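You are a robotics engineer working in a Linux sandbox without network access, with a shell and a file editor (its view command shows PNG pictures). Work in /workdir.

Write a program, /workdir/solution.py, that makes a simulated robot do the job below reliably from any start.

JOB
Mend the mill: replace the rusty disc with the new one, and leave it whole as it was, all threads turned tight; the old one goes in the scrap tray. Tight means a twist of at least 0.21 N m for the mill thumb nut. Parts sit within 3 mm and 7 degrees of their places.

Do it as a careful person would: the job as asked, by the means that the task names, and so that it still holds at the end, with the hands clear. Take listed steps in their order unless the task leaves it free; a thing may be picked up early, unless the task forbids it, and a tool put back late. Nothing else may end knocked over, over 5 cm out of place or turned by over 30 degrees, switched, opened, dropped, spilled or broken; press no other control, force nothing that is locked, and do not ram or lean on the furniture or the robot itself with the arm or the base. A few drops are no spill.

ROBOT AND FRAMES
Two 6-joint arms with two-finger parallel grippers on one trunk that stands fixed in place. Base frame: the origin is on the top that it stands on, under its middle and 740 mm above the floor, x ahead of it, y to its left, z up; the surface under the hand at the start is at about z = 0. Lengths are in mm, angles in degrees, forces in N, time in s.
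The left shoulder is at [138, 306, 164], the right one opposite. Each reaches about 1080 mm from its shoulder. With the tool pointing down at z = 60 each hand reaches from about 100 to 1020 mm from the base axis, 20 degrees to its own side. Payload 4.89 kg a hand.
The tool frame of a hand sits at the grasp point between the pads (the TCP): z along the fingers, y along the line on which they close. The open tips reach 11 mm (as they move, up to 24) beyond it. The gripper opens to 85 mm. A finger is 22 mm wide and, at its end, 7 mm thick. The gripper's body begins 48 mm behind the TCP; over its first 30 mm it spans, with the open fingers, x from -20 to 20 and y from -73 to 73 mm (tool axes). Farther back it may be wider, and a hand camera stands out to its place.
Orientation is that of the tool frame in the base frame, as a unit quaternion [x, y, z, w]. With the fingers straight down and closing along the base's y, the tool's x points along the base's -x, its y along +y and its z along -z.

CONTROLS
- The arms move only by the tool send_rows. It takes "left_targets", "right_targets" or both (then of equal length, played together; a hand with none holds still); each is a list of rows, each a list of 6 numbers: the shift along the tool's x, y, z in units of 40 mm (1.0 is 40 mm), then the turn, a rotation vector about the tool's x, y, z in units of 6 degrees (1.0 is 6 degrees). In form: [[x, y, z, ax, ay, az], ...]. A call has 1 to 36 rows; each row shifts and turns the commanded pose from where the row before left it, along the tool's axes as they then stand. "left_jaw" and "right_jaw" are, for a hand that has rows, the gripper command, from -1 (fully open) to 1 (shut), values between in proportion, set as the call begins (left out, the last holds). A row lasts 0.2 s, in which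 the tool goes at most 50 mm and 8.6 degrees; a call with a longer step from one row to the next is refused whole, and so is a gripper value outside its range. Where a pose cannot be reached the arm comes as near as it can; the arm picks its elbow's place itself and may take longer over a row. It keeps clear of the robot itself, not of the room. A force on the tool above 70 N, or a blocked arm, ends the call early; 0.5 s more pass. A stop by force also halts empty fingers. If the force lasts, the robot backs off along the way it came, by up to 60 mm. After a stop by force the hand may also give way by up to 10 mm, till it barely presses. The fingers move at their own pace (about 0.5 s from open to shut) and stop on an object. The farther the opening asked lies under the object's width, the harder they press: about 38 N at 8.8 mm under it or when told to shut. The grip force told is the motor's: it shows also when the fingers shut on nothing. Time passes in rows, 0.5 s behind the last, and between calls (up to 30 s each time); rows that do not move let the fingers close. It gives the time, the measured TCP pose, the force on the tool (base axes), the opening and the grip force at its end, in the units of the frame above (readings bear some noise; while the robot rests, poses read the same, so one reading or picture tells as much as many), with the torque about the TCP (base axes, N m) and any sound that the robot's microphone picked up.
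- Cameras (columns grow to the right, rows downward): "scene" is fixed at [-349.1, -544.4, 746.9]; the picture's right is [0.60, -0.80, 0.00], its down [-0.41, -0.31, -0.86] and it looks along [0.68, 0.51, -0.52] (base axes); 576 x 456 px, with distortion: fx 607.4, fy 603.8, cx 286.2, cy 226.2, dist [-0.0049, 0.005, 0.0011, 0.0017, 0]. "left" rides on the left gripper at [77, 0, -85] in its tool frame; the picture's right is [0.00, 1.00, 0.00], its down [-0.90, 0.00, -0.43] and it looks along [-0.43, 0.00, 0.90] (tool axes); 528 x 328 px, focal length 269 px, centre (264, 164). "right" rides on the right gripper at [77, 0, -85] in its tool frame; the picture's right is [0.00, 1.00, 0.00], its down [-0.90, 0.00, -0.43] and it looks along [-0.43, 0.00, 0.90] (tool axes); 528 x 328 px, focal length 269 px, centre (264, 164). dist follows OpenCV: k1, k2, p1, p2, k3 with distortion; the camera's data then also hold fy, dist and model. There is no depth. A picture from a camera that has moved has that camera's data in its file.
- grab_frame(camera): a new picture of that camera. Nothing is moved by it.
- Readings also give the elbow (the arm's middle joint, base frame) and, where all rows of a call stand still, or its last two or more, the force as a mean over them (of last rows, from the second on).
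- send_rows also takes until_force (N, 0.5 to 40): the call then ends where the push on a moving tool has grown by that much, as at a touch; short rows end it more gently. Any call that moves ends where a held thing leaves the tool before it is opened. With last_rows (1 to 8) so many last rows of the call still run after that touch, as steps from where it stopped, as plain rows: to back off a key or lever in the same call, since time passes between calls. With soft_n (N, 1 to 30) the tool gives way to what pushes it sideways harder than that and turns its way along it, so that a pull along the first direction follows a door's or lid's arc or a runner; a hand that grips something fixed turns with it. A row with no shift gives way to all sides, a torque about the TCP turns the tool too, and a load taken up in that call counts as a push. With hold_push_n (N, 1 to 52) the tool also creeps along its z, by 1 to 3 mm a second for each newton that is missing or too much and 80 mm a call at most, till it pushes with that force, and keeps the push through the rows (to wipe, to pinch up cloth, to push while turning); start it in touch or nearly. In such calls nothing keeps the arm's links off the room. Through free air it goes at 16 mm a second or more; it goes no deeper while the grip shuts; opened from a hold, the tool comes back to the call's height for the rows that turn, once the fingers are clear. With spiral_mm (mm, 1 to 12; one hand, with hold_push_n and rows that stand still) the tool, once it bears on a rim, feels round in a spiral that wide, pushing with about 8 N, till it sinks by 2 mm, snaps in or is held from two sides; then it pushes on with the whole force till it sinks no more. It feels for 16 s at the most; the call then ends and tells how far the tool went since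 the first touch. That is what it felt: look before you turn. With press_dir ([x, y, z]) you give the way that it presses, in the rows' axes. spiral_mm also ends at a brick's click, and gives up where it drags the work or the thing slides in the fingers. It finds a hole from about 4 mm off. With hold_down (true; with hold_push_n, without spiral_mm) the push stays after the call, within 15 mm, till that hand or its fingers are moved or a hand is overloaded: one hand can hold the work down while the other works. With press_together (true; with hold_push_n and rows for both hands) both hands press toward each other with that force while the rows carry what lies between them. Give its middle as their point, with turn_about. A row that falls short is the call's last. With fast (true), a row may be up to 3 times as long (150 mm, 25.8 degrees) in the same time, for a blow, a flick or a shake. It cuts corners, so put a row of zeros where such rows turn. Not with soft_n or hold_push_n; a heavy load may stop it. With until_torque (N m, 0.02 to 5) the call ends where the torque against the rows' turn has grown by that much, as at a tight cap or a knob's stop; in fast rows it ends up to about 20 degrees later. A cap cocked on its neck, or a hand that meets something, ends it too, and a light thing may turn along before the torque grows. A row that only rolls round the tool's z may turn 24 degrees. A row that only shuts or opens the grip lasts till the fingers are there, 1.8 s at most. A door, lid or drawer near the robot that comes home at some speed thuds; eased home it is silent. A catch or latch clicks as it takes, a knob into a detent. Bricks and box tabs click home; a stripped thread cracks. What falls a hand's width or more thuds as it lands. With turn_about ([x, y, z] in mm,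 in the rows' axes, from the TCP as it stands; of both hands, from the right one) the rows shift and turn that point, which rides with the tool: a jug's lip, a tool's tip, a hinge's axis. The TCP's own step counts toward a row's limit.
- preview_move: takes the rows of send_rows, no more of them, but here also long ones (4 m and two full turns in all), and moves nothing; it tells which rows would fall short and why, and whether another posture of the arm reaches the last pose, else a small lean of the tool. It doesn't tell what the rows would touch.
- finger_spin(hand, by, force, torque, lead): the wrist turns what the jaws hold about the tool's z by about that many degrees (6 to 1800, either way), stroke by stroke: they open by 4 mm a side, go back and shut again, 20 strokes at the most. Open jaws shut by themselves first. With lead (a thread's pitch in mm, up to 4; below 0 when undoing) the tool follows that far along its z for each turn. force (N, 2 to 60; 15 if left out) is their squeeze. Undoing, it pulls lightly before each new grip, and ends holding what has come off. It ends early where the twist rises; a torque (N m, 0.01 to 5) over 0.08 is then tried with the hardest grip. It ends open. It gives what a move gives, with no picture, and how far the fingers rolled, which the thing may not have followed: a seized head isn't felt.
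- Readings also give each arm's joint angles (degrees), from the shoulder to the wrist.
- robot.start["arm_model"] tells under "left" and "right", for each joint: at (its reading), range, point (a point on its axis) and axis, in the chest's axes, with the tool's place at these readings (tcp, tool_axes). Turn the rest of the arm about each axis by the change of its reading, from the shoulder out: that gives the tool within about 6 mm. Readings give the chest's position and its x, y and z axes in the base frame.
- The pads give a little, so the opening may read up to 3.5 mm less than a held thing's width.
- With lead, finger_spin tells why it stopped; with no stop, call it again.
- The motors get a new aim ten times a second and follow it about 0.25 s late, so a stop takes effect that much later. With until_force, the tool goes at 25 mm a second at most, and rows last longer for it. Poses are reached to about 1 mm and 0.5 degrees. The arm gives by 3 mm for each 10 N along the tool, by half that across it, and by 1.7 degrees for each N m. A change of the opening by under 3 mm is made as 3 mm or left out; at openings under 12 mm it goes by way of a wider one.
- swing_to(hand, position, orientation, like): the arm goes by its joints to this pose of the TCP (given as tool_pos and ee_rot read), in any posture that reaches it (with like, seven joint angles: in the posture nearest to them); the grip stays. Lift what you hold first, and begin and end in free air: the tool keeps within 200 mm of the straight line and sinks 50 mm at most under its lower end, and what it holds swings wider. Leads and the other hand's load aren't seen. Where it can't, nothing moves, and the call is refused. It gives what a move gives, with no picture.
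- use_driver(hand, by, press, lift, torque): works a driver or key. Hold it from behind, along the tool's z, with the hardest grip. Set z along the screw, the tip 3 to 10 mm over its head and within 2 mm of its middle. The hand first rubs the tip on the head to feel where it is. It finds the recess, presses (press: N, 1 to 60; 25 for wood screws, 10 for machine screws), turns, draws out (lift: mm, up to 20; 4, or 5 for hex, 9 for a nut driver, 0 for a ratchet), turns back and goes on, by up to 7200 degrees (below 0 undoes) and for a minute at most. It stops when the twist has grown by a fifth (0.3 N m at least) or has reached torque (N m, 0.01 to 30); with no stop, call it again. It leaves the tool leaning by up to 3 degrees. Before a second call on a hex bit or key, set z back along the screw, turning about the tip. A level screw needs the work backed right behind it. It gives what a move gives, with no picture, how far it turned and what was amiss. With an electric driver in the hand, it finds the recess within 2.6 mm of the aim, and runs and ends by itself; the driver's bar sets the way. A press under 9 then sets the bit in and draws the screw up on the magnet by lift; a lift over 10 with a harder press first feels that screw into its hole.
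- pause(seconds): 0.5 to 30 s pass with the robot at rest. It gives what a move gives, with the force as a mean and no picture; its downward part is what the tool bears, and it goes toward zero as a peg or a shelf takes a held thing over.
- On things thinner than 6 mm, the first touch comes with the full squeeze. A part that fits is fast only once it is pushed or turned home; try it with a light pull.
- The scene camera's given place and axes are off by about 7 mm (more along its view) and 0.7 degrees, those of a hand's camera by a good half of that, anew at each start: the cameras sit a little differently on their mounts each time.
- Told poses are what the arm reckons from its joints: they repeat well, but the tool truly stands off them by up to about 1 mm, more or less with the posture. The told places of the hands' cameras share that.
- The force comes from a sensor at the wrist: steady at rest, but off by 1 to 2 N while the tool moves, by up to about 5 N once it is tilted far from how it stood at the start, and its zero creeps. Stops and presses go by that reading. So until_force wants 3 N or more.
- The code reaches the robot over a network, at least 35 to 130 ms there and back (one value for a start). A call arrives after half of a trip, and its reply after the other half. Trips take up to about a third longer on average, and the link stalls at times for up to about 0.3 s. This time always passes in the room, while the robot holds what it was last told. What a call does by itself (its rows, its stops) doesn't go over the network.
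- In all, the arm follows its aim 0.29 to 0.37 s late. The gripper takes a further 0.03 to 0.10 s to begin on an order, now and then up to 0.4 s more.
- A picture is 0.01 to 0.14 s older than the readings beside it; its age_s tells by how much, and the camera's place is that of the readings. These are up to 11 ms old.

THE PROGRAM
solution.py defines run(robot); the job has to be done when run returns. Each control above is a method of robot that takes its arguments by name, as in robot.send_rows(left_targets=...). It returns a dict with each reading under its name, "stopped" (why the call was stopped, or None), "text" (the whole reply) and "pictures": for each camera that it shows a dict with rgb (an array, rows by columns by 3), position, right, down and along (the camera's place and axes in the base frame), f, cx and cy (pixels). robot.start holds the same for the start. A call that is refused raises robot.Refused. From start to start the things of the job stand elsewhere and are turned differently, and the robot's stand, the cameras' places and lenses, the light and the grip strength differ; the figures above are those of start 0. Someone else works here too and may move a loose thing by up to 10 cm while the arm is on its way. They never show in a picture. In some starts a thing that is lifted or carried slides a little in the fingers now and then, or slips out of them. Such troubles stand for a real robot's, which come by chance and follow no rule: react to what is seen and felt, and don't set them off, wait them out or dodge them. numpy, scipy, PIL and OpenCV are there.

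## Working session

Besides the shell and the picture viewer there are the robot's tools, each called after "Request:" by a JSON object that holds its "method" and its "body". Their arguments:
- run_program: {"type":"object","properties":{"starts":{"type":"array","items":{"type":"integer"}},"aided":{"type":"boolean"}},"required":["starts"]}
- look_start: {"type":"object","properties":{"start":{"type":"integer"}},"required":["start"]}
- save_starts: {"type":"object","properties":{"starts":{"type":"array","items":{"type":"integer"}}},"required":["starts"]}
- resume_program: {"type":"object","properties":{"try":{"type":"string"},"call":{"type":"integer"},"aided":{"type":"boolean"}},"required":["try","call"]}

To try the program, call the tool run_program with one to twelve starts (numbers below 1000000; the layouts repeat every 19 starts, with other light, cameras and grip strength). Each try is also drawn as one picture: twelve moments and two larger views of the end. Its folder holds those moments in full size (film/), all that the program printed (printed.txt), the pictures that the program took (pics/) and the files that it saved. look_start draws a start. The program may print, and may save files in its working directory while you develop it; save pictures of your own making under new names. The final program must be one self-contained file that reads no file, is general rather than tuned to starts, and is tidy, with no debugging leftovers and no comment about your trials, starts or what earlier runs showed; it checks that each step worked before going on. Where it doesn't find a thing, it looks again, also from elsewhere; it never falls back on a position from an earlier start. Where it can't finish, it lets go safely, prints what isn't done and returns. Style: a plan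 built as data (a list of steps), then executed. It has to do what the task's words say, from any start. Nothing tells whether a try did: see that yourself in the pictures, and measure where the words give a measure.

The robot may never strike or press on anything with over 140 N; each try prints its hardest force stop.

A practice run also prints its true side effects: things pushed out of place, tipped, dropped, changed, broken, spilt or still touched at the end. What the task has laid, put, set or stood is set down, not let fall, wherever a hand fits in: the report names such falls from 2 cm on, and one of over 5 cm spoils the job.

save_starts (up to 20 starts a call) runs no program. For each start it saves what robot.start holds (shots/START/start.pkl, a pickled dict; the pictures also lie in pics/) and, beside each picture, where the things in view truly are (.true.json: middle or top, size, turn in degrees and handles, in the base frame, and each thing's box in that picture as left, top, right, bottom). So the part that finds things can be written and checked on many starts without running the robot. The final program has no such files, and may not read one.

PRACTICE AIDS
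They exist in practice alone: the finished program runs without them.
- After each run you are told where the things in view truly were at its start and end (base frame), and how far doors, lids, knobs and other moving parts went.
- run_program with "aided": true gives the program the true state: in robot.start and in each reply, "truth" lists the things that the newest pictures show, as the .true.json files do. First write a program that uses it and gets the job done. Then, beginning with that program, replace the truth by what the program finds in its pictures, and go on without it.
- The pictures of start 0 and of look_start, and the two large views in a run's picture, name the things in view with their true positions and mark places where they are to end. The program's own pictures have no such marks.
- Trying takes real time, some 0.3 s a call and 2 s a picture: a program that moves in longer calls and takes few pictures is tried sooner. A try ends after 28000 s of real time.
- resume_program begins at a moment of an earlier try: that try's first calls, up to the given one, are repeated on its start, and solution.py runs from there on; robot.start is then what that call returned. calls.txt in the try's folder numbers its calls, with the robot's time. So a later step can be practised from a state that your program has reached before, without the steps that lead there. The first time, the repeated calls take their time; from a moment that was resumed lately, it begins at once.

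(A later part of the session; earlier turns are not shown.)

```bash
cd /workdir && cat src/b_see.py
```

```text
# ---------------------------------------------------------------- seeing

@dataclass(frozen=True)
class Place:
    """Where a part is: the middle of its underside, and its turn about the vertical."""
    pos: np.ndarray
    turn: float = 0.0

    def raised(self, by):
        return replace(self, pos=self.pos + by * UP)

    def turned_near(self, turn, period):
        return replace(self, turn=nearest(self.turn, turn, period))


# Tints: colours against the bench's own, as logs of red/green, blue/green and brightness, each (middle, spread).
GREEN = [((0, 0, -0.2), (0.05, 0.045, 0.8))]
DARK = [((0.14, 0.125, -0.8), (0.06, 0.055, 0.5))]
HOLE = [((0.08, 0.06, -1.9), (0.15, 0.12, 0.55))]
STEEL = [((0.16, 0.105, 0.2), (0.07, 0.05, 0.5))]
BARE_METAL = [((0.15, 0.1, 0), (0.06, 0.05, 1))]
RED = [((0.85, 0.06, -0.7), (0.22, 0.08, 0.55))]
TAN = [((0.38, -0.25, 0.05), (0.08, 0.13, 0.45))]
BRASS = [((0.31, -0.33, -0.5), (0.1, 0.2, 0.55))]
YELLOW = [((0.39, -0.8, 0), (0.09, 0.42, 0.55))]
RUST = [((0.55, -0.15, -0.55), (0.09, 0.09, 0.45))]
GROUND = GREEN + YELLOW    # the bench or the scrap tray

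# Shades: how the outside of an edge compares with its inside, as the way the colour changes and what counts of it.
LIGHTER = (0, 0, 1), (1.5, 1.5, 1)
DARKER = (0, 0, -1), (1.5, 1.5, 1)
EITHER = (0, 0, 0), (1.5, 1.5, 1)
GREENER = (-1, -1, 0), (3, 3, 0)


def likeness(colours, tint):
    misses = [(((colours - middle) / spread) ** 2).sum(axis=-1) for middle, spread in np.float32(tint)]
    return np.exp(-0.5 * np.min(misses, axis=0))


class Picture:
    """A picture of the hand camera. The mount is the camera's error: a shift and a turn in its own axes."""

    def __init__(self, shot, mount):
        self.told = np.array(shot["position"], float), np.column_stack([shot["right"], shot["down"], shot["along"]])
        self.focal, self.centre = shot["f"], np.array([shot["cx"], shot["cy"]], float)
        logs = np.log(cv2.GaussianBlur(shot["rgb"].astype(np.float32), (0, 0), 0.8) + 12)
        colour = np.dstack([logs[..., 0] - logs[..., 1], logs[..., 2] - logs[..., 1], logs[..., 1]])
        red, blue = colour[..., 0], colour[..., 1]
        greenish = (red + blue < -0.25) & (red < -0.1) & (blue > -0.3)
        self.colour = colour - np.float32(np.median(colour[greenish], axis=0) if greenish.any() else (-0.22, -0.12, 5))
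        self.remount(mount)

    def remount(self, mount):
        position, axes = self.told
        self.position = position + axes @ mount[:3]
        self.axes = axes @ Rotation.from_rotvec(mount[3:], degrees=True).as_matrix()

    @property
    def target(self):
        """The point of the bench in the middle of the picture."""
        return self.position - self.axes[:, 2] * self.position[2] / self.axes[2, 2]

    def local(self, points):
        return (points - self.position) @ self.axes

    def project(self, points):
        local = self.local(points)
        return local[..., :2] / np.maximum(local[..., 2:], 1.0) * self.focal + self.centre

    def colours(self, pixels):
        """The colours at these pixels; beyond the picture's border they are NaN."""
        return cv2.remap(self.colour, pixels.astype(np.float32), None, cv2.INTER_LINEAR,
                         borderMode=cv2.BORDER_CONSTANT, borderValue=(np.nan,) * 3)


def ring(radius, z, count=24, x=0.0, y=0.0):
    """Points on a level circle, each with its outward direction."""
    angles = (np.arange(count) + 0.5) * 2 * np.pi / count
    outward = np.column_stack([np.cos(angles), np.sin(angles), np.zeros(count)])
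    return np.hstack([vec(x, y, z) + radius * outward, outward])


def line(start, end, count=4):
    """Points on a straight edge, each with the level direction to its right."""
    start, end = vec(*start), vec(*end)
    outward = np.cross(end - start, UP)
    shares = (np.arange(count)[:, None] + 0.5) / count
    return np.hstack([start + shares * (end - start), np.tile(outward / np.linalg.norm(outward), (count, 1))])


def outline(*corners, count=4):
    return np.vstack([line(start, end, count) for start, end in zip(corners, corners[1:])])


def polygon(sides, radius, z, count=3, turn=0):
    """The sides of a regular polygon with a corner at that turn."""
    return outline(*[about_z(turn + 360 * k / sides) @ vec(radius, 0, z) for k in range(sides + 1)], count=count)


def mirrored(points):
    """These points and their mirror images across the x axis."""
    return np.vstack([points, points * [1, -1, 1, 1, -1, 1]])


def tabs(half_width, inner, outer, z):
    """The outlines of two tabs that stand out along +y and -y."""
    return mirrored(outline((half_width, inner, z), (half_width, outer, z),
                            (-half_width, outer, z), (-half_width, inner, z)))


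class Looks:
    """What a part looks like, in its own frame.

    edges: its upper edges; skirt: its lower edges, which count where they face the camera;
    core: coloured patches that are alike at any turn; marks: those that tell its turn.
    """

    def __init__(self, edges, core, marks=(), skirt=()):
        self.edges = np.vstack([points for _, points in [*edges, *skirt]])
        self.shades = np.float32([shade for shade, points in [*edges, *skirt] for _ in points])
        self.on_skirt = np.arange(len(self.edges)) >= sum(len(points) for _, points in edges)
        self.core, self.patches = core, [*core, *marks]
        self.middle = (self.edges[:, :3].min(axis=0) + self.edges[:, :3].max(axis=0)) / 2 * (1, 1, 0)
        self.radius = float(apart(self.edges[:, :3], self.middle).max())

    def sharpness(self, picture, pos, rot):
        """For each pose, how clearly the picture shows the edges there, from 0 to 1."""
        points = pos[:, None] + self.edges[:, :3] @ rot.transpose(0, 2, 1)
        outward = self.edges[:, 3:] @ rot.transpose(0, 2, 1)
        pixels = picture.project(points)
        across = picture.project(points + outward) - pixels
        across /= np.linalg.norm(across, axis=-1, keepdims=True) + 1e-9
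        step = np.nan_to_num(picture.colours(pixels + across) - picture.colours(pixels - across))
        contrast = np.linalg.norm(step * self.shades[:, 1], axis=-1) * ((step * self.shades[:, 0]).sum(axis=-1) >= 0)
        shown = ~self.on_skirt | (((picture.position - points) * outward).sum(axis=-1).mean(axis=0) > 15)
        return (contrast / (contrast + 0.25))[:, shown].mean(axis=1)

    @staticmethod
    def tint(picture, pos, rot, patches):
        """For each pose, how well the picture's colours match the patches there, from 0 to 1."""
        matches = [np.nan_to_num(likeness(picture.colours(picture.project(
            pos[:, None] + points[:, :3] @ rot.transpose(0, 2, 1))), tint)).mean(axis=1) for tint, points in patches]
        return np.exp(np.log(np.array(matches) + 0.05).mean(axis=0))

    def match(self, picture, places, weight):
        """Edges and colours together, for rows of x, y, z and turn."""
        pos, rot = places[:, :3], about_z(places[:, 3:])
        return self.sharpness(picture, pos, rot) + weight * self.tint(picture, pos, rot, self.patches)

    def quality(self, picture, place):
        """High only where both the edges and the colours are there."""
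        pos, rot = place.pos[None], about_z(place.turn)[None]
        return float((self.sharpness(picture, pos, rot) * self.tint(picture, pos, rot, self.patches))[0])


def lattice(*axes):
    return np.stack(np.meshgrid(*axes, indexing="ij"), axis=-1).reshape(-1, len(axes)).astype(float)


def climb(score, start, steps, rounds=5):
    """Looks for the best score on ever finer lattices round the start."""
    pattern = lattice(*[step * np.arange(-2, 3) if step else [0] for step in steps])
    for _ in range(rounds):
        tries = start + pattern
        start = tries[score(tries).argmax()]
        pattern = pattern / 2
    return start


def locate(picture, part, near, reach, depth_step=0):
    """The part's likeliest place within reach of a point at its height, and how well it matches there."""
    looks = part.looks
    cell = float(np.clip(np.linalg.norm(near - picture.position) / 90, reach / 85, 6))
    span = cell * np.arange(-math.ceil(reach / cell), math.ceil(reach / cell) + 1)
    spots = near + lattice(span, span, [0])
    rough = looks.tint(picture, spots, np.eye(3)[None], looks.core).reshape(len(span), -1)
    peaks = np.flatnonzero(rough == cv2.dilate(rough, np.ones((5, 5))))
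    found = []
    for peak in peaks[np.argsort(-rough.flat[peaks])[:6]]:
        shifts = cell * 0.5 * np.arange(-3, 4)
        tries = np.r_[spots[peak], 0] + lattice(shifts, shifts, [0], np.arange(0, part.period, 5))
        best = tries[looks.match(picture, tries, 1).argmax()]
        best = climb(lambda places: looks.match(picture, places, 0.2), best, (cell / 2, cell / 2, depth_step, 2))
        found.append(Place(best[:3], best[3]))
    return max(((place, looks.quality(picture, place)) for place in found), key=lambda find: find[1])


def calibrate(pictures, mill):
    """Finds the camera's mount error and the mill's true place from views of the nut and the hopper on it."""
    def fit_at(mount):
        pictures[0].remount(mount)
        return locate(pictures[0], HOPPER, mill.pos + HOPPER.seat * UP, 18)[1]

    mount = max(lattice([0], [0], np.arange(-24, 25, 4), [0], [0], [0]), key=fit_at)
    for reach in (18, 6, 4):
        sights = []
        for picture in pictures:
            picture.remount(mount)
            nut, _ = locate(picture, NUT, mill.pos + NUT.seat * UP, reach)
            hopper, _ = locate(picture, HOPPER, mill.pos + HOPPER.seat * UP, reach, depth_step=2)
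            sights.append((picture, picture.project(nut.pos + NUT.height * UP),
                           picture.local(hopper.pos + HOPPER.height * UP), hopper.turn))

        def misses(guess):
            result = [guess[:3] / 20, guess[3:6] / 3, guess[8:] / 6]
            for view, nut_pixel, rim_middle, _ in sights:
                view.remount(guess[:6])
                result.append(view.project(vec(*guess[6:8], NUT.seat + NUT.height)) - nut_pixel)
                rim = vec(*(guess[6:8] + guess[8:]), HOPPER.seat + HOPPER.height)
                result.append((view.local(rim) - rim_middle) * (1.5, 1.5, 0.5))
            return np.concatenate(result)

        fit = least_squares(misses, np.r_[mount, mill.pos[:2], 0, 0], loss="soft_l1", f_scale=0.4)
        mount = fit.x[:6]
        mill = Place(vec(*fit.x[6:8]), float(np.median([nearest(sight[3], mill.turn, 180) for sight in sights])))
    return mount, mill, float(np.percentile(np.abs(fit.fun), 80))


def slide_of(picture, part, place, pose):
    """How much higher a held part lies than the hand should have it. It may be shifted and pitched as well."""
    level = about_z(pose.yaw)

    def score(slides):
        pitch = level @ about_y(slides[:, 2:]) @ level.T
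        pos = pose.pos + pitch @ (place.pos - pose.pos) + slides[:, :2] @ np.array([level[:, 0], UP])
        rot = pitch @ about_z(place.turn)
        looks = part.looks
        return (looks.sharpness(picture, pos, rot) + 0.3 * looks.tint(picture, pos, rot, looks.patches)
                - 0.004 * slides[:, 0] ** 2 - 0.0015 * np.abs(slides[:, 2]))

    tries = lattice((-1, 0, 1), np.arange(-30, 9, 0.75), np.arange(-18, 19, 3))
    return climb(score, tries[score(tries).argmax()], (0.5, 0.5, 1.5), rounds=3)[1]


class Bench:
    """How high things stand on the bench, cell by cell. Where it was never seen bare, they count as tall."""
    CELL = 5
    TALL = 270

    def __init__(self):
        xs, ys = np.arange(-100, 1000, self.CELL), np.arange(-700, 900, self.CELL)
        self.cells = lattice(xs, ys, [0]).reshape(len(xs), len(ys), 3)
        self.heights = np.float32(np.where(self.cells[..., 0] < 100, 0, self.TALL))    # the robot minds its own feet

    def add(self, picture):
        bare = np.uint8(likeness(picture.colours(picture.project(self.cells)), GREEN) > 0.1)
        self.heights[cv2.medianBlur(bare, 3) > 0] = 0

    def around(self, pos, reach):
        """The distances and heights of the cells in a square round this point."""
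        corners = ((pos + [[-reach], [reach + self.CELL]] - self.cells[0, 0]) // self.CELL).clip(0).astype(int)
        square = np.s_[corners[0, 0]:corners[1, 0], corners[0, 1]:corners[1, 1]]
        return apart(self.cells[square], pos), self.heights[square]

    def cap(self, pos, radius, height):
        """Notes that nothing round this point is higher than that."""
        distances, heights = self.around(pos, radius)
        heights[(distances < radius) & (heights > height)] = height

    def pile(self, pos, radius, height):
        """Notes that something round this point is that high."""
        distances, heights = self.around(pos, radius)
        heights[(distances < radius) & (heights < height)] = height

    def with_parts(self, places):
        """This map without its specks, and with these parts at their places."""
        bench = copy(self)
        bench.heights = cv2.morphologyEx(self.heights, cv2.MORPH_OPEN, np.ones((3, 3)))
        for part, place in places.items():
            bench.pile(part.middle(place), part.looks.radius + 3, place.pos[2] + part.height)
        return bench

    def room(self, balls):
        """The least level gap between these balls and what reaches up to them, or ROOM if there is more."""
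        gaps = []
        for middle, radius in balls:
            distances, heights = self.around(middle, radius + ROOM)
            gaps.append((distances - radius)[heights > max(middle[2] - radius, 0)].min(initial=ROOM))
        return min(gaps)

    def rise(self, balls, margin=30):
        """How far these balls must rise to pass over what stands near them."""
        rises = []
        for middle, radius in balls:
            distances, heights = self.around(middle, radius + margin)
            rises.append(heights[distances < radius + margin].max(initial=0) + CLEARANCE - (middle[2] - radius))
        return max(rises)
```

```bash
cd /workdir && cat src/c_parts.py
```

```text
# ---------------------------------------------------------------- the parts

@dataclass(frozen=True, eq=False)
class Grip:
    """How a part is held: the hand's pose in the part's frame, and how unwelcome that is."""
    offset: np.ndarray
    yaw: float
    lean: float = 0.0
    cost: float = 0.0
    tipped: object = None    # for a fallen part: the same hold once the hand has tipped it up

    def pose(self, place):
        return Pose(place.pos + about_z(place.turn) @ self.offset, place.turn + self.yaw, self.lean)

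    def place(self, pose):
        turn = pose.yaw - self.yaw
        return Place(pose.pos - about_z(turn) @ self.offset, turn)

    def ball(self, part, pose):
        """A ball as wide as the held part that reaches down as far."""
        attitude = pose.rot @ Pose(self.offset, self.yaw, self.lean).rot.T
        return pose.pos + attitude @ (part.looks.middle + part.looks.radius * UP - self.offset), part.looks.radius


@dataclass(frozen=True, eq=False)
class Part:
    """A part as it stands upright, or as it lies after a fall: then it has the same name."""
    name: str
    looks: Looks
    height: float
    period: float            # it is alike after this turn
    sure: float              # a match of this quality is the part
    doubt: float = 1.5       # its turn is seen to within this
    seat: float = 0          # height of its underside on the mill
    key: float = 0           # how far it stays up there when it is turned wrongly
    spins: bool = False      # on the mill nothing holds it to its turn
    width: float = 0         # between the fingers
    opening: float = 0       # of the fingers on the way to it
    grips: tuple = ()        # those that fit on the mill or tip it up, the better one first
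    spare_grips: tuple = ()  # those that only serve to lay it out anew
    aside: tuple = (0, 0)    # where it is best laid down, from the mill, if there is room
    tips_to: object = None   # what a fallen part is once it is tipped up

    def middle(self, place):
        return place.pos + about_z(place.turn) @ self.looks.middle


def spare_grips(offset, *yaws):
    """Upright grips, and the same slanted about the pads, for where the hand lacks room."""
    def grip(yaw, lean):
        shift = vec(-14 * math.sin(math.radians(lean)), 0, 0.08 * abs(lean))
        return Grip(offset + about_z(yaw) @ shift, yaw, lean, 20 + 0.6 * abs(lean))

    return tuple(grip(yaw, lean) for yaw in yaws for lean in (0, 25, -25))


def rim_grip(yaw, lean, cost=0):
    """The fingertips on a disc's rim, just above its underside."""
    slant = math.radians(abs(lean))
    offset = vec(-0.15 * lean, 0, 2 + 19.7 * math.cos(slant) + 11 * math.sin(slant))
    return Grip(about_z(yaw) @ offset, yaw, lean, cost)


def tipping_grips(offset, foot, tilt=90, turn=0):
    """Slanted grips from +x. With the hand slanted the other way, the part stands on its point `foot`."""
    tipped = about_z(turn) @ about_y(-tilt) @ (offset - foot)
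    return (Grip(offset, 0, 40 - tilt, tipped=Grip(tipped, turn, 40)),
            Grip(offset, 180, 40, cost=5, tipped=Grip(tipped, turn + 180, 40 - tilt)))


def hopper_top(z):
    return [(DARKER, ring(58, z, 48)), (LIGHTER, ring(55, z, 48)), (LIGHTER, tabs(4, 59, 80, z))]


def crank_arm(z):
    return [(RED, line((0, -20, z + 14), (0, -60, z + 14), 8)), (TAN, ring(5, z + 46, 8, y=-80))]


def disc_looks(tint):
    return Looks(
        edges=[(EITHER, ring(28, 16, 32)), (LIGHTER, ring(4.8, 16, 10)), (EITHER, tabs(4.7, 28.5, 37, 11))],
        skirt=[(EITHER, ring(28, 0))],
        core=[(tint, ring(10, 16, 8)), (tint, ring(23, 16, 12)), (GROUND, ring(38, 12, 14))],
        marks=[(tint, mirrored(ring(2, 11, 3, y=32.5)))])


# The hand leans on the mill's discs, so that the spindle passes beside the gripper's body.
LEANING_GRIPS = (rim_grip(-90, 33), rim_grip(90, 33))
RIM_GRIPS = tuple(rim_grip(90 + skew, lean, 20 + 0.3 * abs(lean) + 0.6 * abs(skew))
                  for skew in (0, 30, -30) for lean in (0, 20, -20))

NUT = Part(
    "thumb nut",
    Looks(edges=[(LIGHTER, ring(4.2, 18, 16)), (DARKER, ring(5.9, 18, 16)), (EITHER, polygon(8, 15.5, 18))],
          skirt=[(LIGHTER, ring(15, 0, 16))],
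          core=[(BRASS, ring(5, 18, 8)), (DARK, ring(11, 18, 10))]),
    height=18, period=45, sure=0.23, doubt=23, seat=162, width=29.5, opening=55, aside=(210, 330),
    grips=(Grip(vec(0, 0, 26), 67.5),), spare_grips=spare_grips(vec(0, 0, 26), 67.5))
CRANK = Part(
    "crank",
    Looks(edges=[(EITHER, ring(14.5, 18)), (LIGHTER, ring(5.2, 18, 10)), (EITHER, ring(7.8, 52, 10, y=-80)),
                 (EITHER, line((8, -62, 14), (8, -18, 14), 10)), (EITHER, line((-8, -18, 14), (-8, -62, 14), 10))],
          core=[(RED, ring(10, 18, 10)), (GROUND, ring(22, 18, 10))],
          marks=crank_arm(0)),
    height=52, period=360, sure=0.29, seat=144, key=9, spins=True, width=28.8, opening=55, aside=(120, 150),
    grips=(Grip(vec(0, 0, 27), 90),),
    spare_grips=spare_grips(vec(0, 0, 27), 90, -90) + spare_grips(vec(0, -80, 53), 0, 90, 180, -90))
HOPPER = Part(
    "hopper",
    Looks(edges=hopper_top(100),
          core=[(STEEL, ring(56.5, 100)), (DARK, ring(44, 100, 16)), (GROUND, ring(68, 100, 16))],
          marks=[(DARK, mirrored(line((0, 62, 100), (0, 78, 100))))]),
    height=100, period=180, sure=0.2, seat=39, width=8, opening=35, aside=(240, 480),
    grips=(Grip(vec(0, 69.5, 100), 90),), spare_grips=(Grip(vec(0, 69.5, 100), -90, cost=20),))
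AUGER = Part(
    "auger",
    Looks(edges=[(LIGHTER, ring(4.3, 75)), (EITHER, polygon(6, 8.7, 75))],
          core=[(HOLE, ring(1.5, 75, 5)), (STEEL, ring(6.5, 75, 10)), (GROUND, ring(20, 70, 10))]),
    height=75, period=60, sure=0.3, doubt=30, seat=78, key=9, width=29.9, opening=60, aside=(90, 480),
    grips=(Grip(vec(0, 0, 67.5), -90),), spare_grips=spare_grips(vec(0, 0, 67.5), -90))
RUNNER = Part(
    "runner",
    Looks(edges=[(EITHER, ring(28, 16, 32)), (LIGHTER, ring(4.3, 25, 10)), (EITHER, polygon(6, 9.2, 25, 2)),
                 *[(LIGHTER, ring(4.3, 16, 6, x, y)) for x, y in ring(21, 0, 6)[:, :2]]],
          skirt=[(LIGHTER, ring(28, 0))],
          core=[(DARK, ring(13, 16, 8)), (DARK, ring(25, 16, 12)), (GROUND, ring(38, 12, 14)),
                (HOLE, ring(1.5, 25, 4))]),
    height=25, period=60, sure=0.23, seat=62, spins=True, width=56, opening=72, aside=(210, 210),
    grips=LEANING_GRIPS, spare_grips=RIM_GRIPS)
OLD_DISC = Part(
    "rusty disc", disc_looks(RUST),
    height=16, period=180, sure=0.2, seat=46, key=10, width=56, opening=72, aside=(210, 210),
    grips=LEANING_GRIPS, spare_grips=RIM_GRIPS)
NEW_DISC = replace(OLD_DISC, name="new disc", looks=disc_looks(STEEL), sure=0.28)
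TRAY = Part(
    "scrap tray",
    Looks(edges=[(EITHER, outline((65, -75, 25), (65, 75, 25), (-65, 75, 25), (-65, -75, 25), (65, -75, 25),
                                  count=10))],
          core=[(YELLOW, ring(40, 25, 12)), (YELLOW, ring(60, 25)), (GREEN, ring(105, 25))]),
    height=25, period=180, sure=0.25)
MILL = Part(
    "mill",
    Looks(edges=hopper_top(139),
          core=[(STEEL, ring(56.5, 139)), (DARK, ring(44, 139, 16)), (DARK, ring(11, 180, 8)),
                (GREEN, ring(85, 139, 12))],
          marks=crank_arm(144)),
    height=180, period=360, sure=0.15)


def fallen(part, looks, height, width, grips, spares, period=360, sure=0.3):
    """A way in which the part may lie after a fall. On its side, its top points along +x."""
    return Part(part.name, looks, height, period, sure, width=width, opening=width + 28, grips=grips,
                spare_grips=spares, aside=(210, 180), tips_to=part)


def crank_on_side(side):
    """Measured from the middle of its knob, with its arm running to that side."""
    arm = [(-21, -8, 20), (-31, -8, 20), (-31, 66, 20), (-31, 94, 15), (-13, 94, 15), (-13, 66, 15), (-21, 64, 20),
           (-21, 14, 20)]
    looks = Looks(edges=[(EITHER, mirrored(outline((21, 0, 13), (21, 8, 13), (8, 13, 13), (-10, 13, 13), count=3))),
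                         (EITHER, outline(*(np.array(arm) * (1, side, 1)), count=6))],
                  core=[(TAN, ring(6, 25, 8)), (GROUND, ring(38, 13, 14))],
                  marks=[(RED, line((-26, 0, 22), (-26, 60 * side, 22), 8)), (RED, ring(5, 28, 6, -22, 80 * side))])
    grips = tipping_grips(vec(7, 0, 24.5), foot=vec(-31, 80 * side, 13.5), turn=90 - 90 * side)
    spares = spare_grips(vec(0, 0, 26), 0, 180) + spare_grips(vec(-26, 45 * side, 29), 90, -90)
    return fallen(CRANK, looks, 29, 26, grips, spares)


AUGER_ON_SIDE = fallen(
    AUGER,
    Looks(edges=[(GREENER, mirrored(outline((37.5, 0, 21), (37.5, 6, 19), (27, 9, 19), (5, 11, 19), (-16, 12, 19),
                                            (-37.5, 12, 19), (-37.5, 0, 26)))),
                 *[(EITHER, line((x, -7, 26), (x, 7, 26), 2)) for x in np.arange(-28, -7, 1.5)]],
          core=[(BARE_METAL, ring(6, 26, 8)), (GROUND, ring(50, 10, 14))],
          marks=[(BARE_METAL, mirrored(outline((34, 2, 22), (-20, 5, 26), (-35, 8, 22)))),
                 (GROUND, mirrored(outline((42, 0, 15), (36, 13, 15), (-35, 20, 15))))]),
    height=30, width=29.5, sure=0.22,
    grips=tipping_grips(vec(8, 0, 24.5), foot=vec(-37.5, 0, 14.5)), spares=spare_grips(vec(-5, 0, 26), 0, 180))
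HOPPER_ON_SIDE = fallen(
    HOPPER,
    Looks(edges=[(GREENER, mirrored(outline((47, 57, 60), (34, 57, 58), (-1, 31, 52), (-14, 41, 50), (-49, 41, 45),
                                            (-55, 30, 71), (-57, 0, 83), count=6))),
                 (EITHER, mirrored(outline((47, 55, 75), (42, 35, 104), (39, 0, 116))))],
          core=[(BARE_METAL, ring(20, 85, 12)), (GROUND, ring(95, 50, 16))],
          marks=[(BARE_METAL, mirrored(outline((35, 45, 85), (0, 15, 78), (-20, 28, 75), (-48, 28, 72)))),
                 (GROUND, mirrored(outline((-2, 42, 50), (-50, 50, 42), (-66, 0, 80))))]),
    height=117, width=4, sure=0.17, spares=(),
    grips=tipping_grips(vec(50, 56, 66), foot=vec(-49, 0, 41.5), tilt=80))
NUT_ON_EDGE = fallen(
    NUT,
    Looks(edges=[(EITHER, mirrored(outline((6.5, 0, 27), (6.5, 14.5, 18), (-6.5, 14.5, 18), (-6.5, 7, 27))))],
          core=[(DARK, ring(3.5, 29, 8)), (GROUND, ring(25, 12, 12))],
          marks=[(BRASS, line((-10, -4, 21), (-10, 4, 21))), (DARK, mirrored(ring(2, 24, 3, y=10)))]),
    height=30, width=29.5,
    grips=tipping_grips(vec(13, 0, 24.5), foot=vec(-11.5, 0, 15)), spares=spare_grips(vec(0, 0, 28), 0, 90, 180, -90))
NUT_UPSIDE_DOWN = fallen(
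    NUT_ON_EDGE,
    Looks(edges=[(LIGHTER, ring(3.9, 18, 16)), (DARKER, ring(8.5, 18, 16)), (EITHER, polygon(8, 15.5, 12, turn=22.5))],
          skirt=[(LIGHTER, ring(15, 0, 16))],
          core=[(BRASS + YELLOW, ring(7, 18, 8)), (DARK, ring(12.5, 13, 10))]),
    height=18, width=29.5, period=45,
    grips=tipping_grips(vec(10, 0, 24.5), foot=vec(-15, 0, 6.5)), spares=spare_grips(vec(0, 0, 25), 0))

FALLEN = (crank_on_side(1), crank_on_side(-1), AUGER_ON_SIDE, HOPPER_ON_SIDE, NUT_ON_EDGE, NUT_UPSIDE_DOWN)
STACK = (OLD_DISC, RUNNER, AUGER, HOPPER, CRANK, NUT)
SPINDLE_TOP = 178
HOUSING_TOP = 56
WALL = 405             # the wall stands a little farther than this behind the mill
CLEARANCE = 40         # between what is carried and what it passes over
ROOM = 12              # is enough beside the hand
HOVER = 240            # the empty hand stays this high on its ways
TRAY_FLOOR = 4
PITCH = 1.25
THREAD = 6 * PITCH     # the loose nut rests this far above its seat
STROKE = 270           # of the wrist, on the nut
TIGHT = 0.33           # N m, with a margin over what the job asks
ATTEMPTS = 10

WIDE_VIEWS = [Pose(vec(330, -150, 430), 0, -15), Pose(vec(330, 250, 430), 0, -15)]
BENCH_VIEWS = [vec(170, 150, 430), vec(170, 400, 430), vec(0, -100, 430)]                 # from the mill
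SPOTS = lattice(np.arange(-210, 331, 30), np.arange(-300, 511, 30), [0])                  # from the mill
RIGHT_ARM_WAY = [Pose(vec(480, -480, 480), -10), Pose(vec(330, -800, 480), -55), Pose(vec(60, -880, 480), -90)]
```

```bash
cd /workdir && cat src/d_job.py
```

```text
# ---------------------------------------------------------------- the work

class Mender:
    """The steps of the job. Each one can be begun again after `recover`, wherever its part has got to."""

    def __init__(self, robot):
        self.robot = robot
        self.arm = Arm(robot, "left")
        self.right_arm = Arm(robot, "right")
        self.mount = np.zeros(6)
        self.bench = Bench()
        self.mill = None         # the foot of the spindle
        self.wall = np.inf       # how far ahead the arm may go
        self.mounted = {}        # the places of the parts on the mill
        self.lying = {}          # those of the loose things on the bench
        self.mill_grips = {}     # how each part is held on the mill
        self.held = None         # the part in the fingers
        self.grip = None         # how it lies there
        self.misses = Counter()  # how often each grip has failed

    def others(self, part=None):
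        """The places of all things but this part."""
        places = {**self.lying, **self.mounted}
        return {other: places[other] for other in places if not part or other.name != part.name}

    def forget(self, part):
        self.mounted.pop(part, None)
        self.lying = {other: place for other, place in self.lying.items() if other.name != part.name}

    def main_grip(self, part):
        return self.mill_grips.get(part) or part.grips[0]

    # -- moving

    def bulk(self, pose):
        """Balls round the end of the arm and round what it holds."""
        return self.arm.balls(pose, self.arm.width) + ([self.grip.ball(self.held, pose)] if self.held else [])

    def past_wall(self, pose):
        return max(0, *(middle[0] + radius - self.wall for middle, radius in self.arm.balls(pose)))

    def clear_over(self, poses):
        """These poses, drawn back from the wall and brought to the lowest height at which the hand passes freely."""
        bench, floor = self.bench.with_parts(self.others()), 0 if self.held else HOVER
        poses = [replace(pose, pos=pose.pos - vec(self.past_wall(pose), 0)) for pose in poses]
        return [pose.at_height(max(pose.pos[2] + bench.rise(self.bulk(pose)), floor)) for pose in poses]

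    def route(self, target):
        """Straight up, across no higher than need be, and straight down to the target."""
        line = [self.arm.aim, *self.arm.way_to(target, 20)]
        start, end = line[0], line[-1]
        if apart(start.pos, end.pos) < 30 and math.hypot(end.yaw - start.yaw, end.lean - start.lean) < 20:
            return spaced(line, STRIDE)
        across, steps = self.clear_over(line), np.arange(len(line))
        lowest = np.array([pose.pos[2] for pose in across])
        lowest[[0, -1]] = np.maximum(lowest[[0, -1]], (start.pos[2], end.pos[2]))
        heights = (lowest - 30 * np.abs(steps - steps[:, None])).max(axis=1)
        return spaced([start, *(pose.at_height(z) for pose, z in zip(across, heights)), end], STRIDE)

    def reaches(self, target):
        return not self.past_wall(target) and self.arm.can_follow(self.route(target))

    def travel(self, target):
        """Goes to the target. A held part is first drawn gently off the spindle."""
        arm = self.arm
        rise = SPINDLE_TOP + 12 - self.underside() if self.held and self.over_spindle() else 0
        if rise > 0 and arm.feel(arm.aim.raised(rise), 30, step=5):
            raise Trouble(f"the {self.held.name} does not come off")
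        arm.move_along(self.route(target))

    # -- looking

    def look(self):
        self.arm.send([Arm.STILL])
        return Picture(self.robot.grab_frame(camera="left")["pictures"]["left"], self.mount)

    def bench_views(self):
        return [Pose(self.mill.pos + shift, 0, -10) for shift in BENCH_VIEWS]

    def recognise(self, picture, part, near, reach):
        """How and where the part lies in the picture, and how sure that is: from 1 on, it is sure.

        As far as the picture bears out what was known, that holds.
        """
        finds = []
        for form in (part, *(form for form in FALLEN if form.name == part.name)):
            place, quality = locate(picture, form, near, reach)
            known = self.lying.get(form)
            if known and abs(nearest(place.turn - known.turn, 0, form.period)) <= form.doubt:
                place = replace(place, turn=known.turn)
            if known and apart(place.pos, known.pos) < 2.5 and quality > 0.5 * form.sure:
                return form, replace(place, pos=known.pos), 1
            taken = any(apart(place.pos, other.pos) < 15 for other in self.others(part).values())
            finds.append((form, place, 0 if taken else quality / form.sure))
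        return max(finds, key=lambda find: find[2])

    def guesses(self, part):
        """Where the part may be: at its last place, or wherever a wide view of the bench suggests it."""
        yield from [place.pos for form, place in self.lying.items() if form.name == part.name]
        for view in WIDE_VIEWS + self.bench_views():
            self.travel(view)
            picture = self.look()
            _, place, sureness = self.recognise(picture, part, picture.target, 450)
            if sureness > 0.6:
                yield place.pos

    def sight(self, part, near, again=False):
        """Looks for the part from above this point; tells how and where it lies, or None."""
        yaw = self.mill.turn + self.mill_grips.get(part, LEANING_GRIPS[0]).yaw
        views = self.clear_over([Pose(near + shift, yaw) for shift in (vec(0, 0), vec(90, 0), vec(90, 90))])
        view = next(filter(self.reaches, views), None)
        if not view:
            return None
        self.travel(view)
        picture = self.look()
        self.bench.add(picture)
        form, place, sureness = self.recognise(picture, part, near, 150)
        if sureness > 0.6 and apart(place.pos, near) > 30 and not again:
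            return self.sight(part, place.pos, again=True)
        return (form, place) if sureness >= 1 else None

    def sightings(self, part):
        return filter(None, (self.sight(part, near) for near in self.guesses(part)))

    def find(self, part):
        for form, place in self.sightings(part):
            self.forget(part)
            self.lying[form] = place
            return place
        raise Trouble(f"the {part.name} is not to be seen")

    def has_slid(self):
        pose = self.arm.pose
        return abs(slide_of(self.look(), self.held, self.grip.place(pose), pose)) > 5.5

    # -- taking up

    def underside(self):
        return self.grip.place(self.arm.pose).pos[2]

    def shut_on(self, part, pose, top):
        """Comes down from above that height and shuts the fingers; tells whether they have the part."""
        arm = self.arm
        self.travel(pose.at_height(top + 35))
        arm.jaws(part.opening)
        if arm.feel(pose, 6):
            if arm.pos[2] > pose.pos[2] + TRAY_FLOOR + 2:
                raise Trouble(f"the fingers met something on the way to the {part.name}")
            pose = pose.at_height(arm.pos[2] + 2)
        arm.settle(pose)
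        arm.jaws(0)
        return abs(arm.width - part.width) < 3

    def hold(self, part, grip):
        self.forget(part)
        self.held, self.grip = (part.tips_to, grip.tipped) if grip.tipped else (part, grip)
        self.arm.least_width = self.arm.width - 4

    def best_grip(self, part, place):
        """The grip on a lying part that the arm gets to with the most room for the hand, with its pose; or None."""
        self.bench.cap(part.middle(place), part.looks.radius + 12, 0)
        bench, options = self.bench.with_parts(self.others(part)), []
        grips = part.grips if part.tips_to else [self.mill_grips[part]]
        for turn in np.arange(place.turn, place.turn + 359, part.period):
            for grip in (*grips, *part.spare_grips):
                pose = grip.pose(replace(place, turn=turn))
                room = bench.room(self.arm.balls(pose, part.opening))
                detour = abs(nearest(turn - self.mill.turn, 0, 360))
                if room > (-25 if grip in part.spare_grips else -10):
                    options.append((grip.cost + 15 * self.misses[grip] + 0.05 * detour - 3 * room, grip, pose))
        options.sort(key=lambda option: option[0])
        return next(((grip, pose) for _, grip, pose in options if self.reaches(pose)), None)

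    def take_from_bench(self, part):
        for form, place in self.sightings(part):
            choice = self.best_grip(form, place)
            if choice:
                grip, pose = choice
                self.forget(part)
                self.lying[form] = place
                self.misses[grip] += 1
                fits = self.shut_on(form, pose, form.height)
                if not (fits or grip in form.spare_grips and 5 < self.arm.width < form.width):
                    raise Trouble(f"the fingers did not get the {part.name}")
                self.misses[grip] -= 1
                return self.hold(form, grip)
        if part in self.lying and apart(self.lying[part].pos, self.mill.pos) < 100:
            self.forget(part)
            self.mounted[part] = self.rest_of(part)
        raise Trouble(f"the {part.name} is not to be found within reach")

    def take_from_mill(self, part):
        grip = self.mill_grips[part]
        if not self.shut_on(part, grip.pose(self.mounted[part]), SPINDLE_TOP):
            self.forget(part)
            self.lying[part] = self.mill
            raise Trouble(f"the {part.name} is not on the mill")
        self.hold(part, grip)

    def pick(self, part):
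        """Gets hold of the part wherever it is."""
        if part in self.mounted:
            self.take_from_mill(part)
        elif self.held is not part:
            self.take_from_bench(part)

    def fetch(self, part):
        """Gets hold of the part in the grip that fits on the mill. If it lies awkwardly, it is laid out anew first."""
        for _ in range(5):
            self.take_from_bench(part)
            if self.grip is self.mill_grips[part]:
                return
            self.set_down(self.free_spot(near=self.arm.pos))
        raise Trouble(f"the {part.name} keeps lying awkwardly")

    # -- putting down

    def over_spindle(self):
        return apart(self.grip.place(self.arm.pose).pos, self.mill.pos) < 15

    def rest_of(self, part):
        """Where a part comes to rest when it is let down over the spindle."""
        return self.mill.raised(part.seat + (THREAD if part is NUT else 0))

    def let_go(self):
        """Opens the fingers and draws them clear, noting where that leaves the part."""
        arm, part = self.arm, self.held
        place = self.grip.place(arm.pose)
        if self.over_spindle():
            self.mounted[part] = replace(self.rest_of(part), turn=place.turn if part is NUT else self.mill.turn)
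        else:
            self.lying[part] = replace(place, pos=vec(*place.pos[:2]))
        self.held, arm.least_width = None, 0
        arm.move(arm.aim.at_height(arm.pos[2] + 0.6))
        arm.jaws(part.opening)
        top = SPINDLE_TOP if part in self.mounted else part.height
        arm.move(arm.aim.at_height(max(top + 45, arm.pos[2] + 20)))

    def set_down(self, place):
        """Lowers the held part till it bears on what lies under it, and lets go."""
        pose = self.grip.pose(place)
        self.travel(pose.raised(CLEARANCE))
        if not self.arm.feel(pose.raised(-12), 5, step=3):
            raise Trouble(f"the {self.held.name} did not come to rest")
        if self.underside() > place.pos[2] + 12 and not self.has_slid():
            self.bench.pile(place.pos, 40, self.underside())
            raise Trouble(f"something lies under the {self.held.name}")
        self.let_go()

    def free_spot(self, near=None):
        """A place on the bench with room for the held part and for the hand, now and when it comes back."""
        part, bench = self.held, self.bench.with_parts(self.others())
        near = self.mill.pos + vec(*part.aside) if near is None else near
        present = self.grip.place(self.arm.pose).turn

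        def cost(place):
            askew, swing = nearest(place.turn - self.mill.turn, 0, part.period), nearest(place.turn - present, 0, 360)
            return math.dist(place.pos, near) + abs(askew) + 0.3 * abs(swing)

        def poses(place):
            return self.grip.pose(place), self.main_grip(part).pose(place.turned_near(self.mill.turn, part.period))

        def roomy(place):
            return bench.room([self.grip.ball(part, poses(place)[0])]) >= ROOM and all(
                bench.room(self.arm.balls(pose, part.opening)) >= ROOM and not self.past_wall(pose)
                for pose in poses(place))

        spots = self.mill.pos + SPOTS
        reach = apart(spots, self.arm.base)
        spots = spots[(spots[:, 0] > 180) & (reach > 300) & (reach < 850) & (apart(spots, self.mill.pos) > 170)]
        places = [Place(spot, self.mill.turn + turn) for spot in spots for turn in range(0, 360, 45)]
        for place in islice(filter(roomy, sorted(places, key=cost)), 300):
            if all(map(self.reaches, poses(place))):
                return place
        raise Trouble(f"there is no room for the {part.name}")

    def thread_on(self):
        """Lowers the held part over the spindle till it is home, feeling for the hole and for the key."""
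        arm, part = self.arm, self.held
        place = self.rest_of(part)
        above = self.grip.pose(place).raised(SPINDLE_TOP - place.pos[2])
        self.travel(above.raised(40))
        if self.has_slid():
            raise Trouble(f"the {part.name} has slid in the fingers")
        arm.settle(above.raised(25))
        twists = iter((6, -6, 12, -12, 18, -18, 24, -24, 30))
        for _ in range(15):
            entered = self.underside() < SPINDLE_TOP - 14
            arm.feel(self.grip.pose(place).raised(-5), 12 if entered else 6, step=5)
            gap = self.underside() - place.pos[2]
            if gap < 3.5:
                return
            if not entered and self.underside() < SPINDLE_TOP - 14:
                continue
            if self.has_slid():
                raise Trouble(f"the {part.name} has slid in the fingers")
            if abs(gap - part.key) < 2.5:
                place = replace(place, turn=self.mill.turn + next(twists, 0))
                arm.move(arm.aim.raised(3))
                arm.move(self.grip.pose(place).at_height(arm.aim.pos[2]))
            else:
                arm.spiral(5, 8)
                place = replace(place, pos=vec(*self.grip.place(arm.pose).pos[:2], place.pos[2]))
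        raise Trouble(f"the {part.name} does not go home")

    def turn_true(self):
        """Turns the held part on its seat till it is seen to stand as it did at first."""
        arm, part = self.arm, self.held
        for _ in range(3):
            seen, _ = locate(self.look(), part, self.rest_of(part).pos, 1)
            error = nearest(seen.turn - self.mill.turn, 0, part.period)
            if abs(error) < 2.5:
                return
            if abs(error) > 20:
                break
            place = self.grip.place(arm.pose)
            arm.move(self.grip.pose(replace(place, turn=place.turn - error)).raised(0.5))
        raise Trouble(f"the {part.name} sits turned")

    # -- the nut

    def grip_nut(self, stroke):
        """Shuts the fingers on the nut's flats, with the wrist wound back for that stroke."""
        arm, place = self.arm, self.mounted[NUT]
        self.travel(Pose(self.mill.pos + (SPINDLE_TOP + 45) * UP, arm.aim.yaw))
        grip = self.mill_grips[NUT]
        grip = replace(grip, yaw=nearest(grip.yaw, arm.aim.yaw - arm.wind - stroke / 2 - place.turn, NUT.period))
        arm.move(grip.pose(place).at_height(SPINDLE_TOP + 45))
        if not self.shut_on(NUT, grip.pose(place), SPINDLE_TOP):
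            raise Trouble("the fingers did not get the thumb nut")
        return grip

    def turn_nut(self, stroke, **options):
        """Turns the nut along its thread; tells whether the stroke ran to its end."""
        arm, place = self.arm, self.mounted[NUT]
        before = arm.wind
        done = arm.roll(stroke, -PITCH * stroke / 360, **options)
        turned = stroke if done else arm.wind - before
        height = np.clip(place.pos[2] + PITCH * turned / 360, NUT.seat, NUT.seat + THREAD + PITCH)
        self.mounted[NUT] = Place(vec(*place.pos[:2], height), place.turn + turned)
        return done

    def regrip_nut(self, grip, stroke):
        """Opens, winds the wrist back and shuts again; tells the new grip."""
        arm, grip = self.arm, replace(grip, yaw=grip.yaw - stroke)
        arm.jaws(42)
        arm.roll(-stroke)
        arm.settle(grip.pose(self.mounted[NUT]))
        arm.jaws(0)
        if abs(arm.width - NUT.width) > 3:
            raise Trouble("the fingers lost the thumb nut")
        return grip

    # -- the steps

    def clear_right_arm(self):
        for pose in [self.right_arm.aim.at_height(480), *RIGHT_ARM_WAY]:
            self.right_arm.move(pose)

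    def find_mill(self):
        """Finds the mill, then looks at it from four sides, which also tells how the camera sits."""
        self.mount, pictures = np.zeros(6), []
        for view in WIDE_VIEWS:
            self.travel(view)
            pictures.append(self.look())
        mill, quality = max((locate(picture, MILL, picture.target, 400) for picture in pictures), key=lambda f: f[1])
        if quality > MILL.sure:
            self.travel(Pose(mill.pos + 310 * UP))
            pictures.append(self.look())
            mill, quality = locate(pictures[-1], MILL, mill.pos, 50)
        if quality < MILL.sure:
            raise Trouble("the mill is not to be seen")
        for shift, yaw, lean in ((vec(0, 0, 225), 90, 0), (vec(0, 0, 225), -90, 0), (vec(30, 0, 280), 0, -20)):
            self.travel(Pose(mill.pos + shift, yaw, lean))
            pictures.append(self.look())
        mount, mill, misfit = calibrate(pictures[len(WIDE_VIEWS):], mill.turned_near(0, 360))
        if misfit > 0.8:
            raise Trouble("the views of the mill do not agree")
        self.mount, self.mill, self.wall = mount, mill, mill.pos[0] + WALL
        self.mounted = {part: mill.raised(part.seat) for part in STACK}
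        for picture in pictures:
            picture.remount(mount)
            self.bench.add(picture)
        self.bench.cap(mill.pos, 115, HOUSING_TOP)
        self.bench.pile(mill.pos, 60, HOUSING_TOP)
        self.bench.pile(mill.pos, 15, SPINDLE_TOP)

    def survey(self):
        """Maps the free bench and finds the scrap tray."""
        for view in self.bench_views():
            self.travel(view)
            picture = self.look()
            self.bench.add(picture)
            tray, quality = locate(picture, TRAY, picture.target, 450)
            if quality > TRAY.sure and TRAY not in self.lying:
                self.lying[TRAY] = tray.turned_near(self.mill.turn, TRAY.period)
        tray = self.lying.get(TRAY) or self.find(TRAY)
        self.bench.cap(tray.pos, TRAY.looks.radius + 15, TRAY.height)

    def choose_grips(self):
        """Picks for each part a grip that the arm reaches on the mill, if possible with play to either side."""
        for part in (*STACK, NEW_DISC):
            def reach(grip):
                places = [Place(self.mill.pos + part.seat * UP, self.mill.turn + twist) for twist in (0, 7, -7)]
                return [self.reaches(grip.pose(place)) for place in places]

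            self.mill_grips[part] = max(part.grips, key=reach)

    def unscrew(self):
        """Undoes the nut till it follows a light pull."""
        arm = self.arm
        grip = self.grip_nut(STROKE)
        for _ in range(13):
            if not self.turn_nut(STROKE):
                raise Trouble("the thumb nut does not turn")
            near_end = self.mounted[NUT].pos[2] > NUT.seat + THREAD - 2 * PITCH
            if near_end and not arm.feel(arm.aim.raised(6), 7, step=2) and arm.width > NUT.width - 3:
                return self.hold(NUT, grip)
            grip = self.regrip_nut(grip, STROKE)
        raise Trouble("the thumb nut does not come off its thread")

    def lay_aside(self, part):
        self.pick(part)
        self.set_down(self.free_spot())
        self.find(part)

    def scrap(self):
        tray = self.find(TRAY)
        self.pick(OLD_DISC)
        bench = self.bench.with_parts(self.others(TRAY))
        places = [Place(tray.pos + TRAY_FLOOR * UP, self.mill.turn + turn) for turn in (0, 45, -45, 90, -90, 135, 180)]
        places.sort(key=lambda place: -bench.room(self.arm.balls(self.grip.pose(place))[2:]))
        place = next((place for place in places if self.reaches(self.grip.pose(place))), None)
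        if not place:
            raise Trouble("the scrap tray is out of reach")
        self.set_down(place)
        if apart(self.find(OLD_DISC).pos, self.find(TRAY).pos) > 30:
            raise Trouble("the rusty disc missed the scrap tray")

    def put_on(self, part):
        if part in self.mounted:
            self.lay_aside(part)
        self.fetch(part)
        self.thread_on()
        if part.spins:
            self.turn_true()
        self.let_go()

    def tighten(self):
        """Runs the nut down till the twist rises, then draws it tight by small turns."""
        arm = self.arm
        grip = self.grip_nut(-STROKE)
        for _ in range(13):
            near_end = self.mounted[NUT].pos[2] < NUT.seat + 1.6 * PITCH
            if not self.turn_nut(-STROKE, step=9 if near_end else 22.5, until_torque=0.12):
                break
            grip = self.regrip_nut(grip, -STROKE)
        else:
            raise Trouble("the thumb nut does not take its thread")
        for _ in range(15):
            if not self.turn_nut(-4, step=2) or arm.twist > TIGHT:
                break
        if arm.twist < TIGHT:
            raise Trouble("the thumb nut does not draw tight")
        self.withdraw()
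        if self.mounted[NUT].pos[2] > NUT.seat + 2 * PITCH:
            raise Trouble("the thumb nut binds above its seat")

    def check_mill(self):
        self.travel(Pose(self.mill.pos + 310 * UP))
        place, quality = locate(self.look(), MILL, self.mill.pos, 20)
        self.travel(WIDE_VIEWS[-1])
        turned = abs(nearest(place.turn - self.mill.turn, 0, 360))
        if quality < MILL.sure or apart(place.pos, self.mill.pos) > 3 or turned > 7:
            raise Trouble("the mill does not look as it did")

    # -- when something goes wrong

    def withdraw(self):
        """Opens the empty fingers a little and draws them straight up."""
        arm = self.arm
        arm.jaws(min(max(arm.width + 14, 35), 85))
        arm.move(arm.aim.at_height(max(arm.pos[2], HOVER)))

    def fingers_empty(self):
        self.arm.jaws(0)
        on_spindle = apart(self.arm.pos, self.mill.pos) < 15 and self.arm.pos[2] < SPINDLE_TOP + 25
        return self.arm.width < (11 if on_spindle else 3)

    def recover(self):
        """Leaves the hand empty, open and high up. A held part goes to a free spot or, failing that, straight down."""
        for tries_left in (3, 2, 1, 0):
            try:
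                if self.held and self.fingers_empty():
                    self.let_go()
                elif self.held and tries_left > 1:
                    self.set_down(self.free_spot())
                elif self.held:
                    self.arm.feel(self.arm.aim.at_height(10), 5)
                    self.let_go()
                return self.withdraw()
            except Trouble:
                continue


PLAN = [
    ("move the right arm out of the way", Mender.clear_right_arm),
    ("find the mill", Mender.find_mill),
    ("look over the bench", Mender.survey),
    ("choose how to hold the parts", Mender.choose_grips),
    ("undo the thumb nut", Mender.unscrew),
    ("take off the thumb nut", Mender.lay_aside, NUT),
    ("take off the crank", Mender.lay_aside, CRANK),
    ("take off the hopper", Mender.lay_aside, HOPPER),
    ("take off the auger", Mender.lay_aside, AUGER),
    ("take off the runner", Mender.lay_aside, RUNNER),
    ("put the rusty disc in the scrap tray", Mender.scrap),
    ("put on the new disc", Mender.put_on, NEW_DISC),
    ("put on the runner", Mender.put_on, RUNNER),
    ("put on the auger", Mender.put_on, AUGER),
    ("put on the hopper", Mender.put_on, HOPPER),
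    ("put on the crank", Mender.put_on, CRANK),
    ("put on the thumb nut", Mender.put_on, NUT),
    ("screw the thumb nut tight", Mender.tighten),
    ("check the mill and draw the hand clear", Mender.check_mill),
]


def succeeds(mender, title, step, *arguments):
    for _ in range(ATTEMPTS):
        try:
            step(mender, *arguments)
            return True
        except Trouble as trouble:
            print(f"Could not {title}: {trouble}.")
            mender.recover()
    return False


def run(robot):
    mender = Mender(robot)
    for number, step in enumerate(PLAN):
        if not succeeds(mender, *step):
            print("Not done: " + "; ".join(title for title, *_ in PLAN[number:]) + ".")
            return
    print("The mill is mended.")
```

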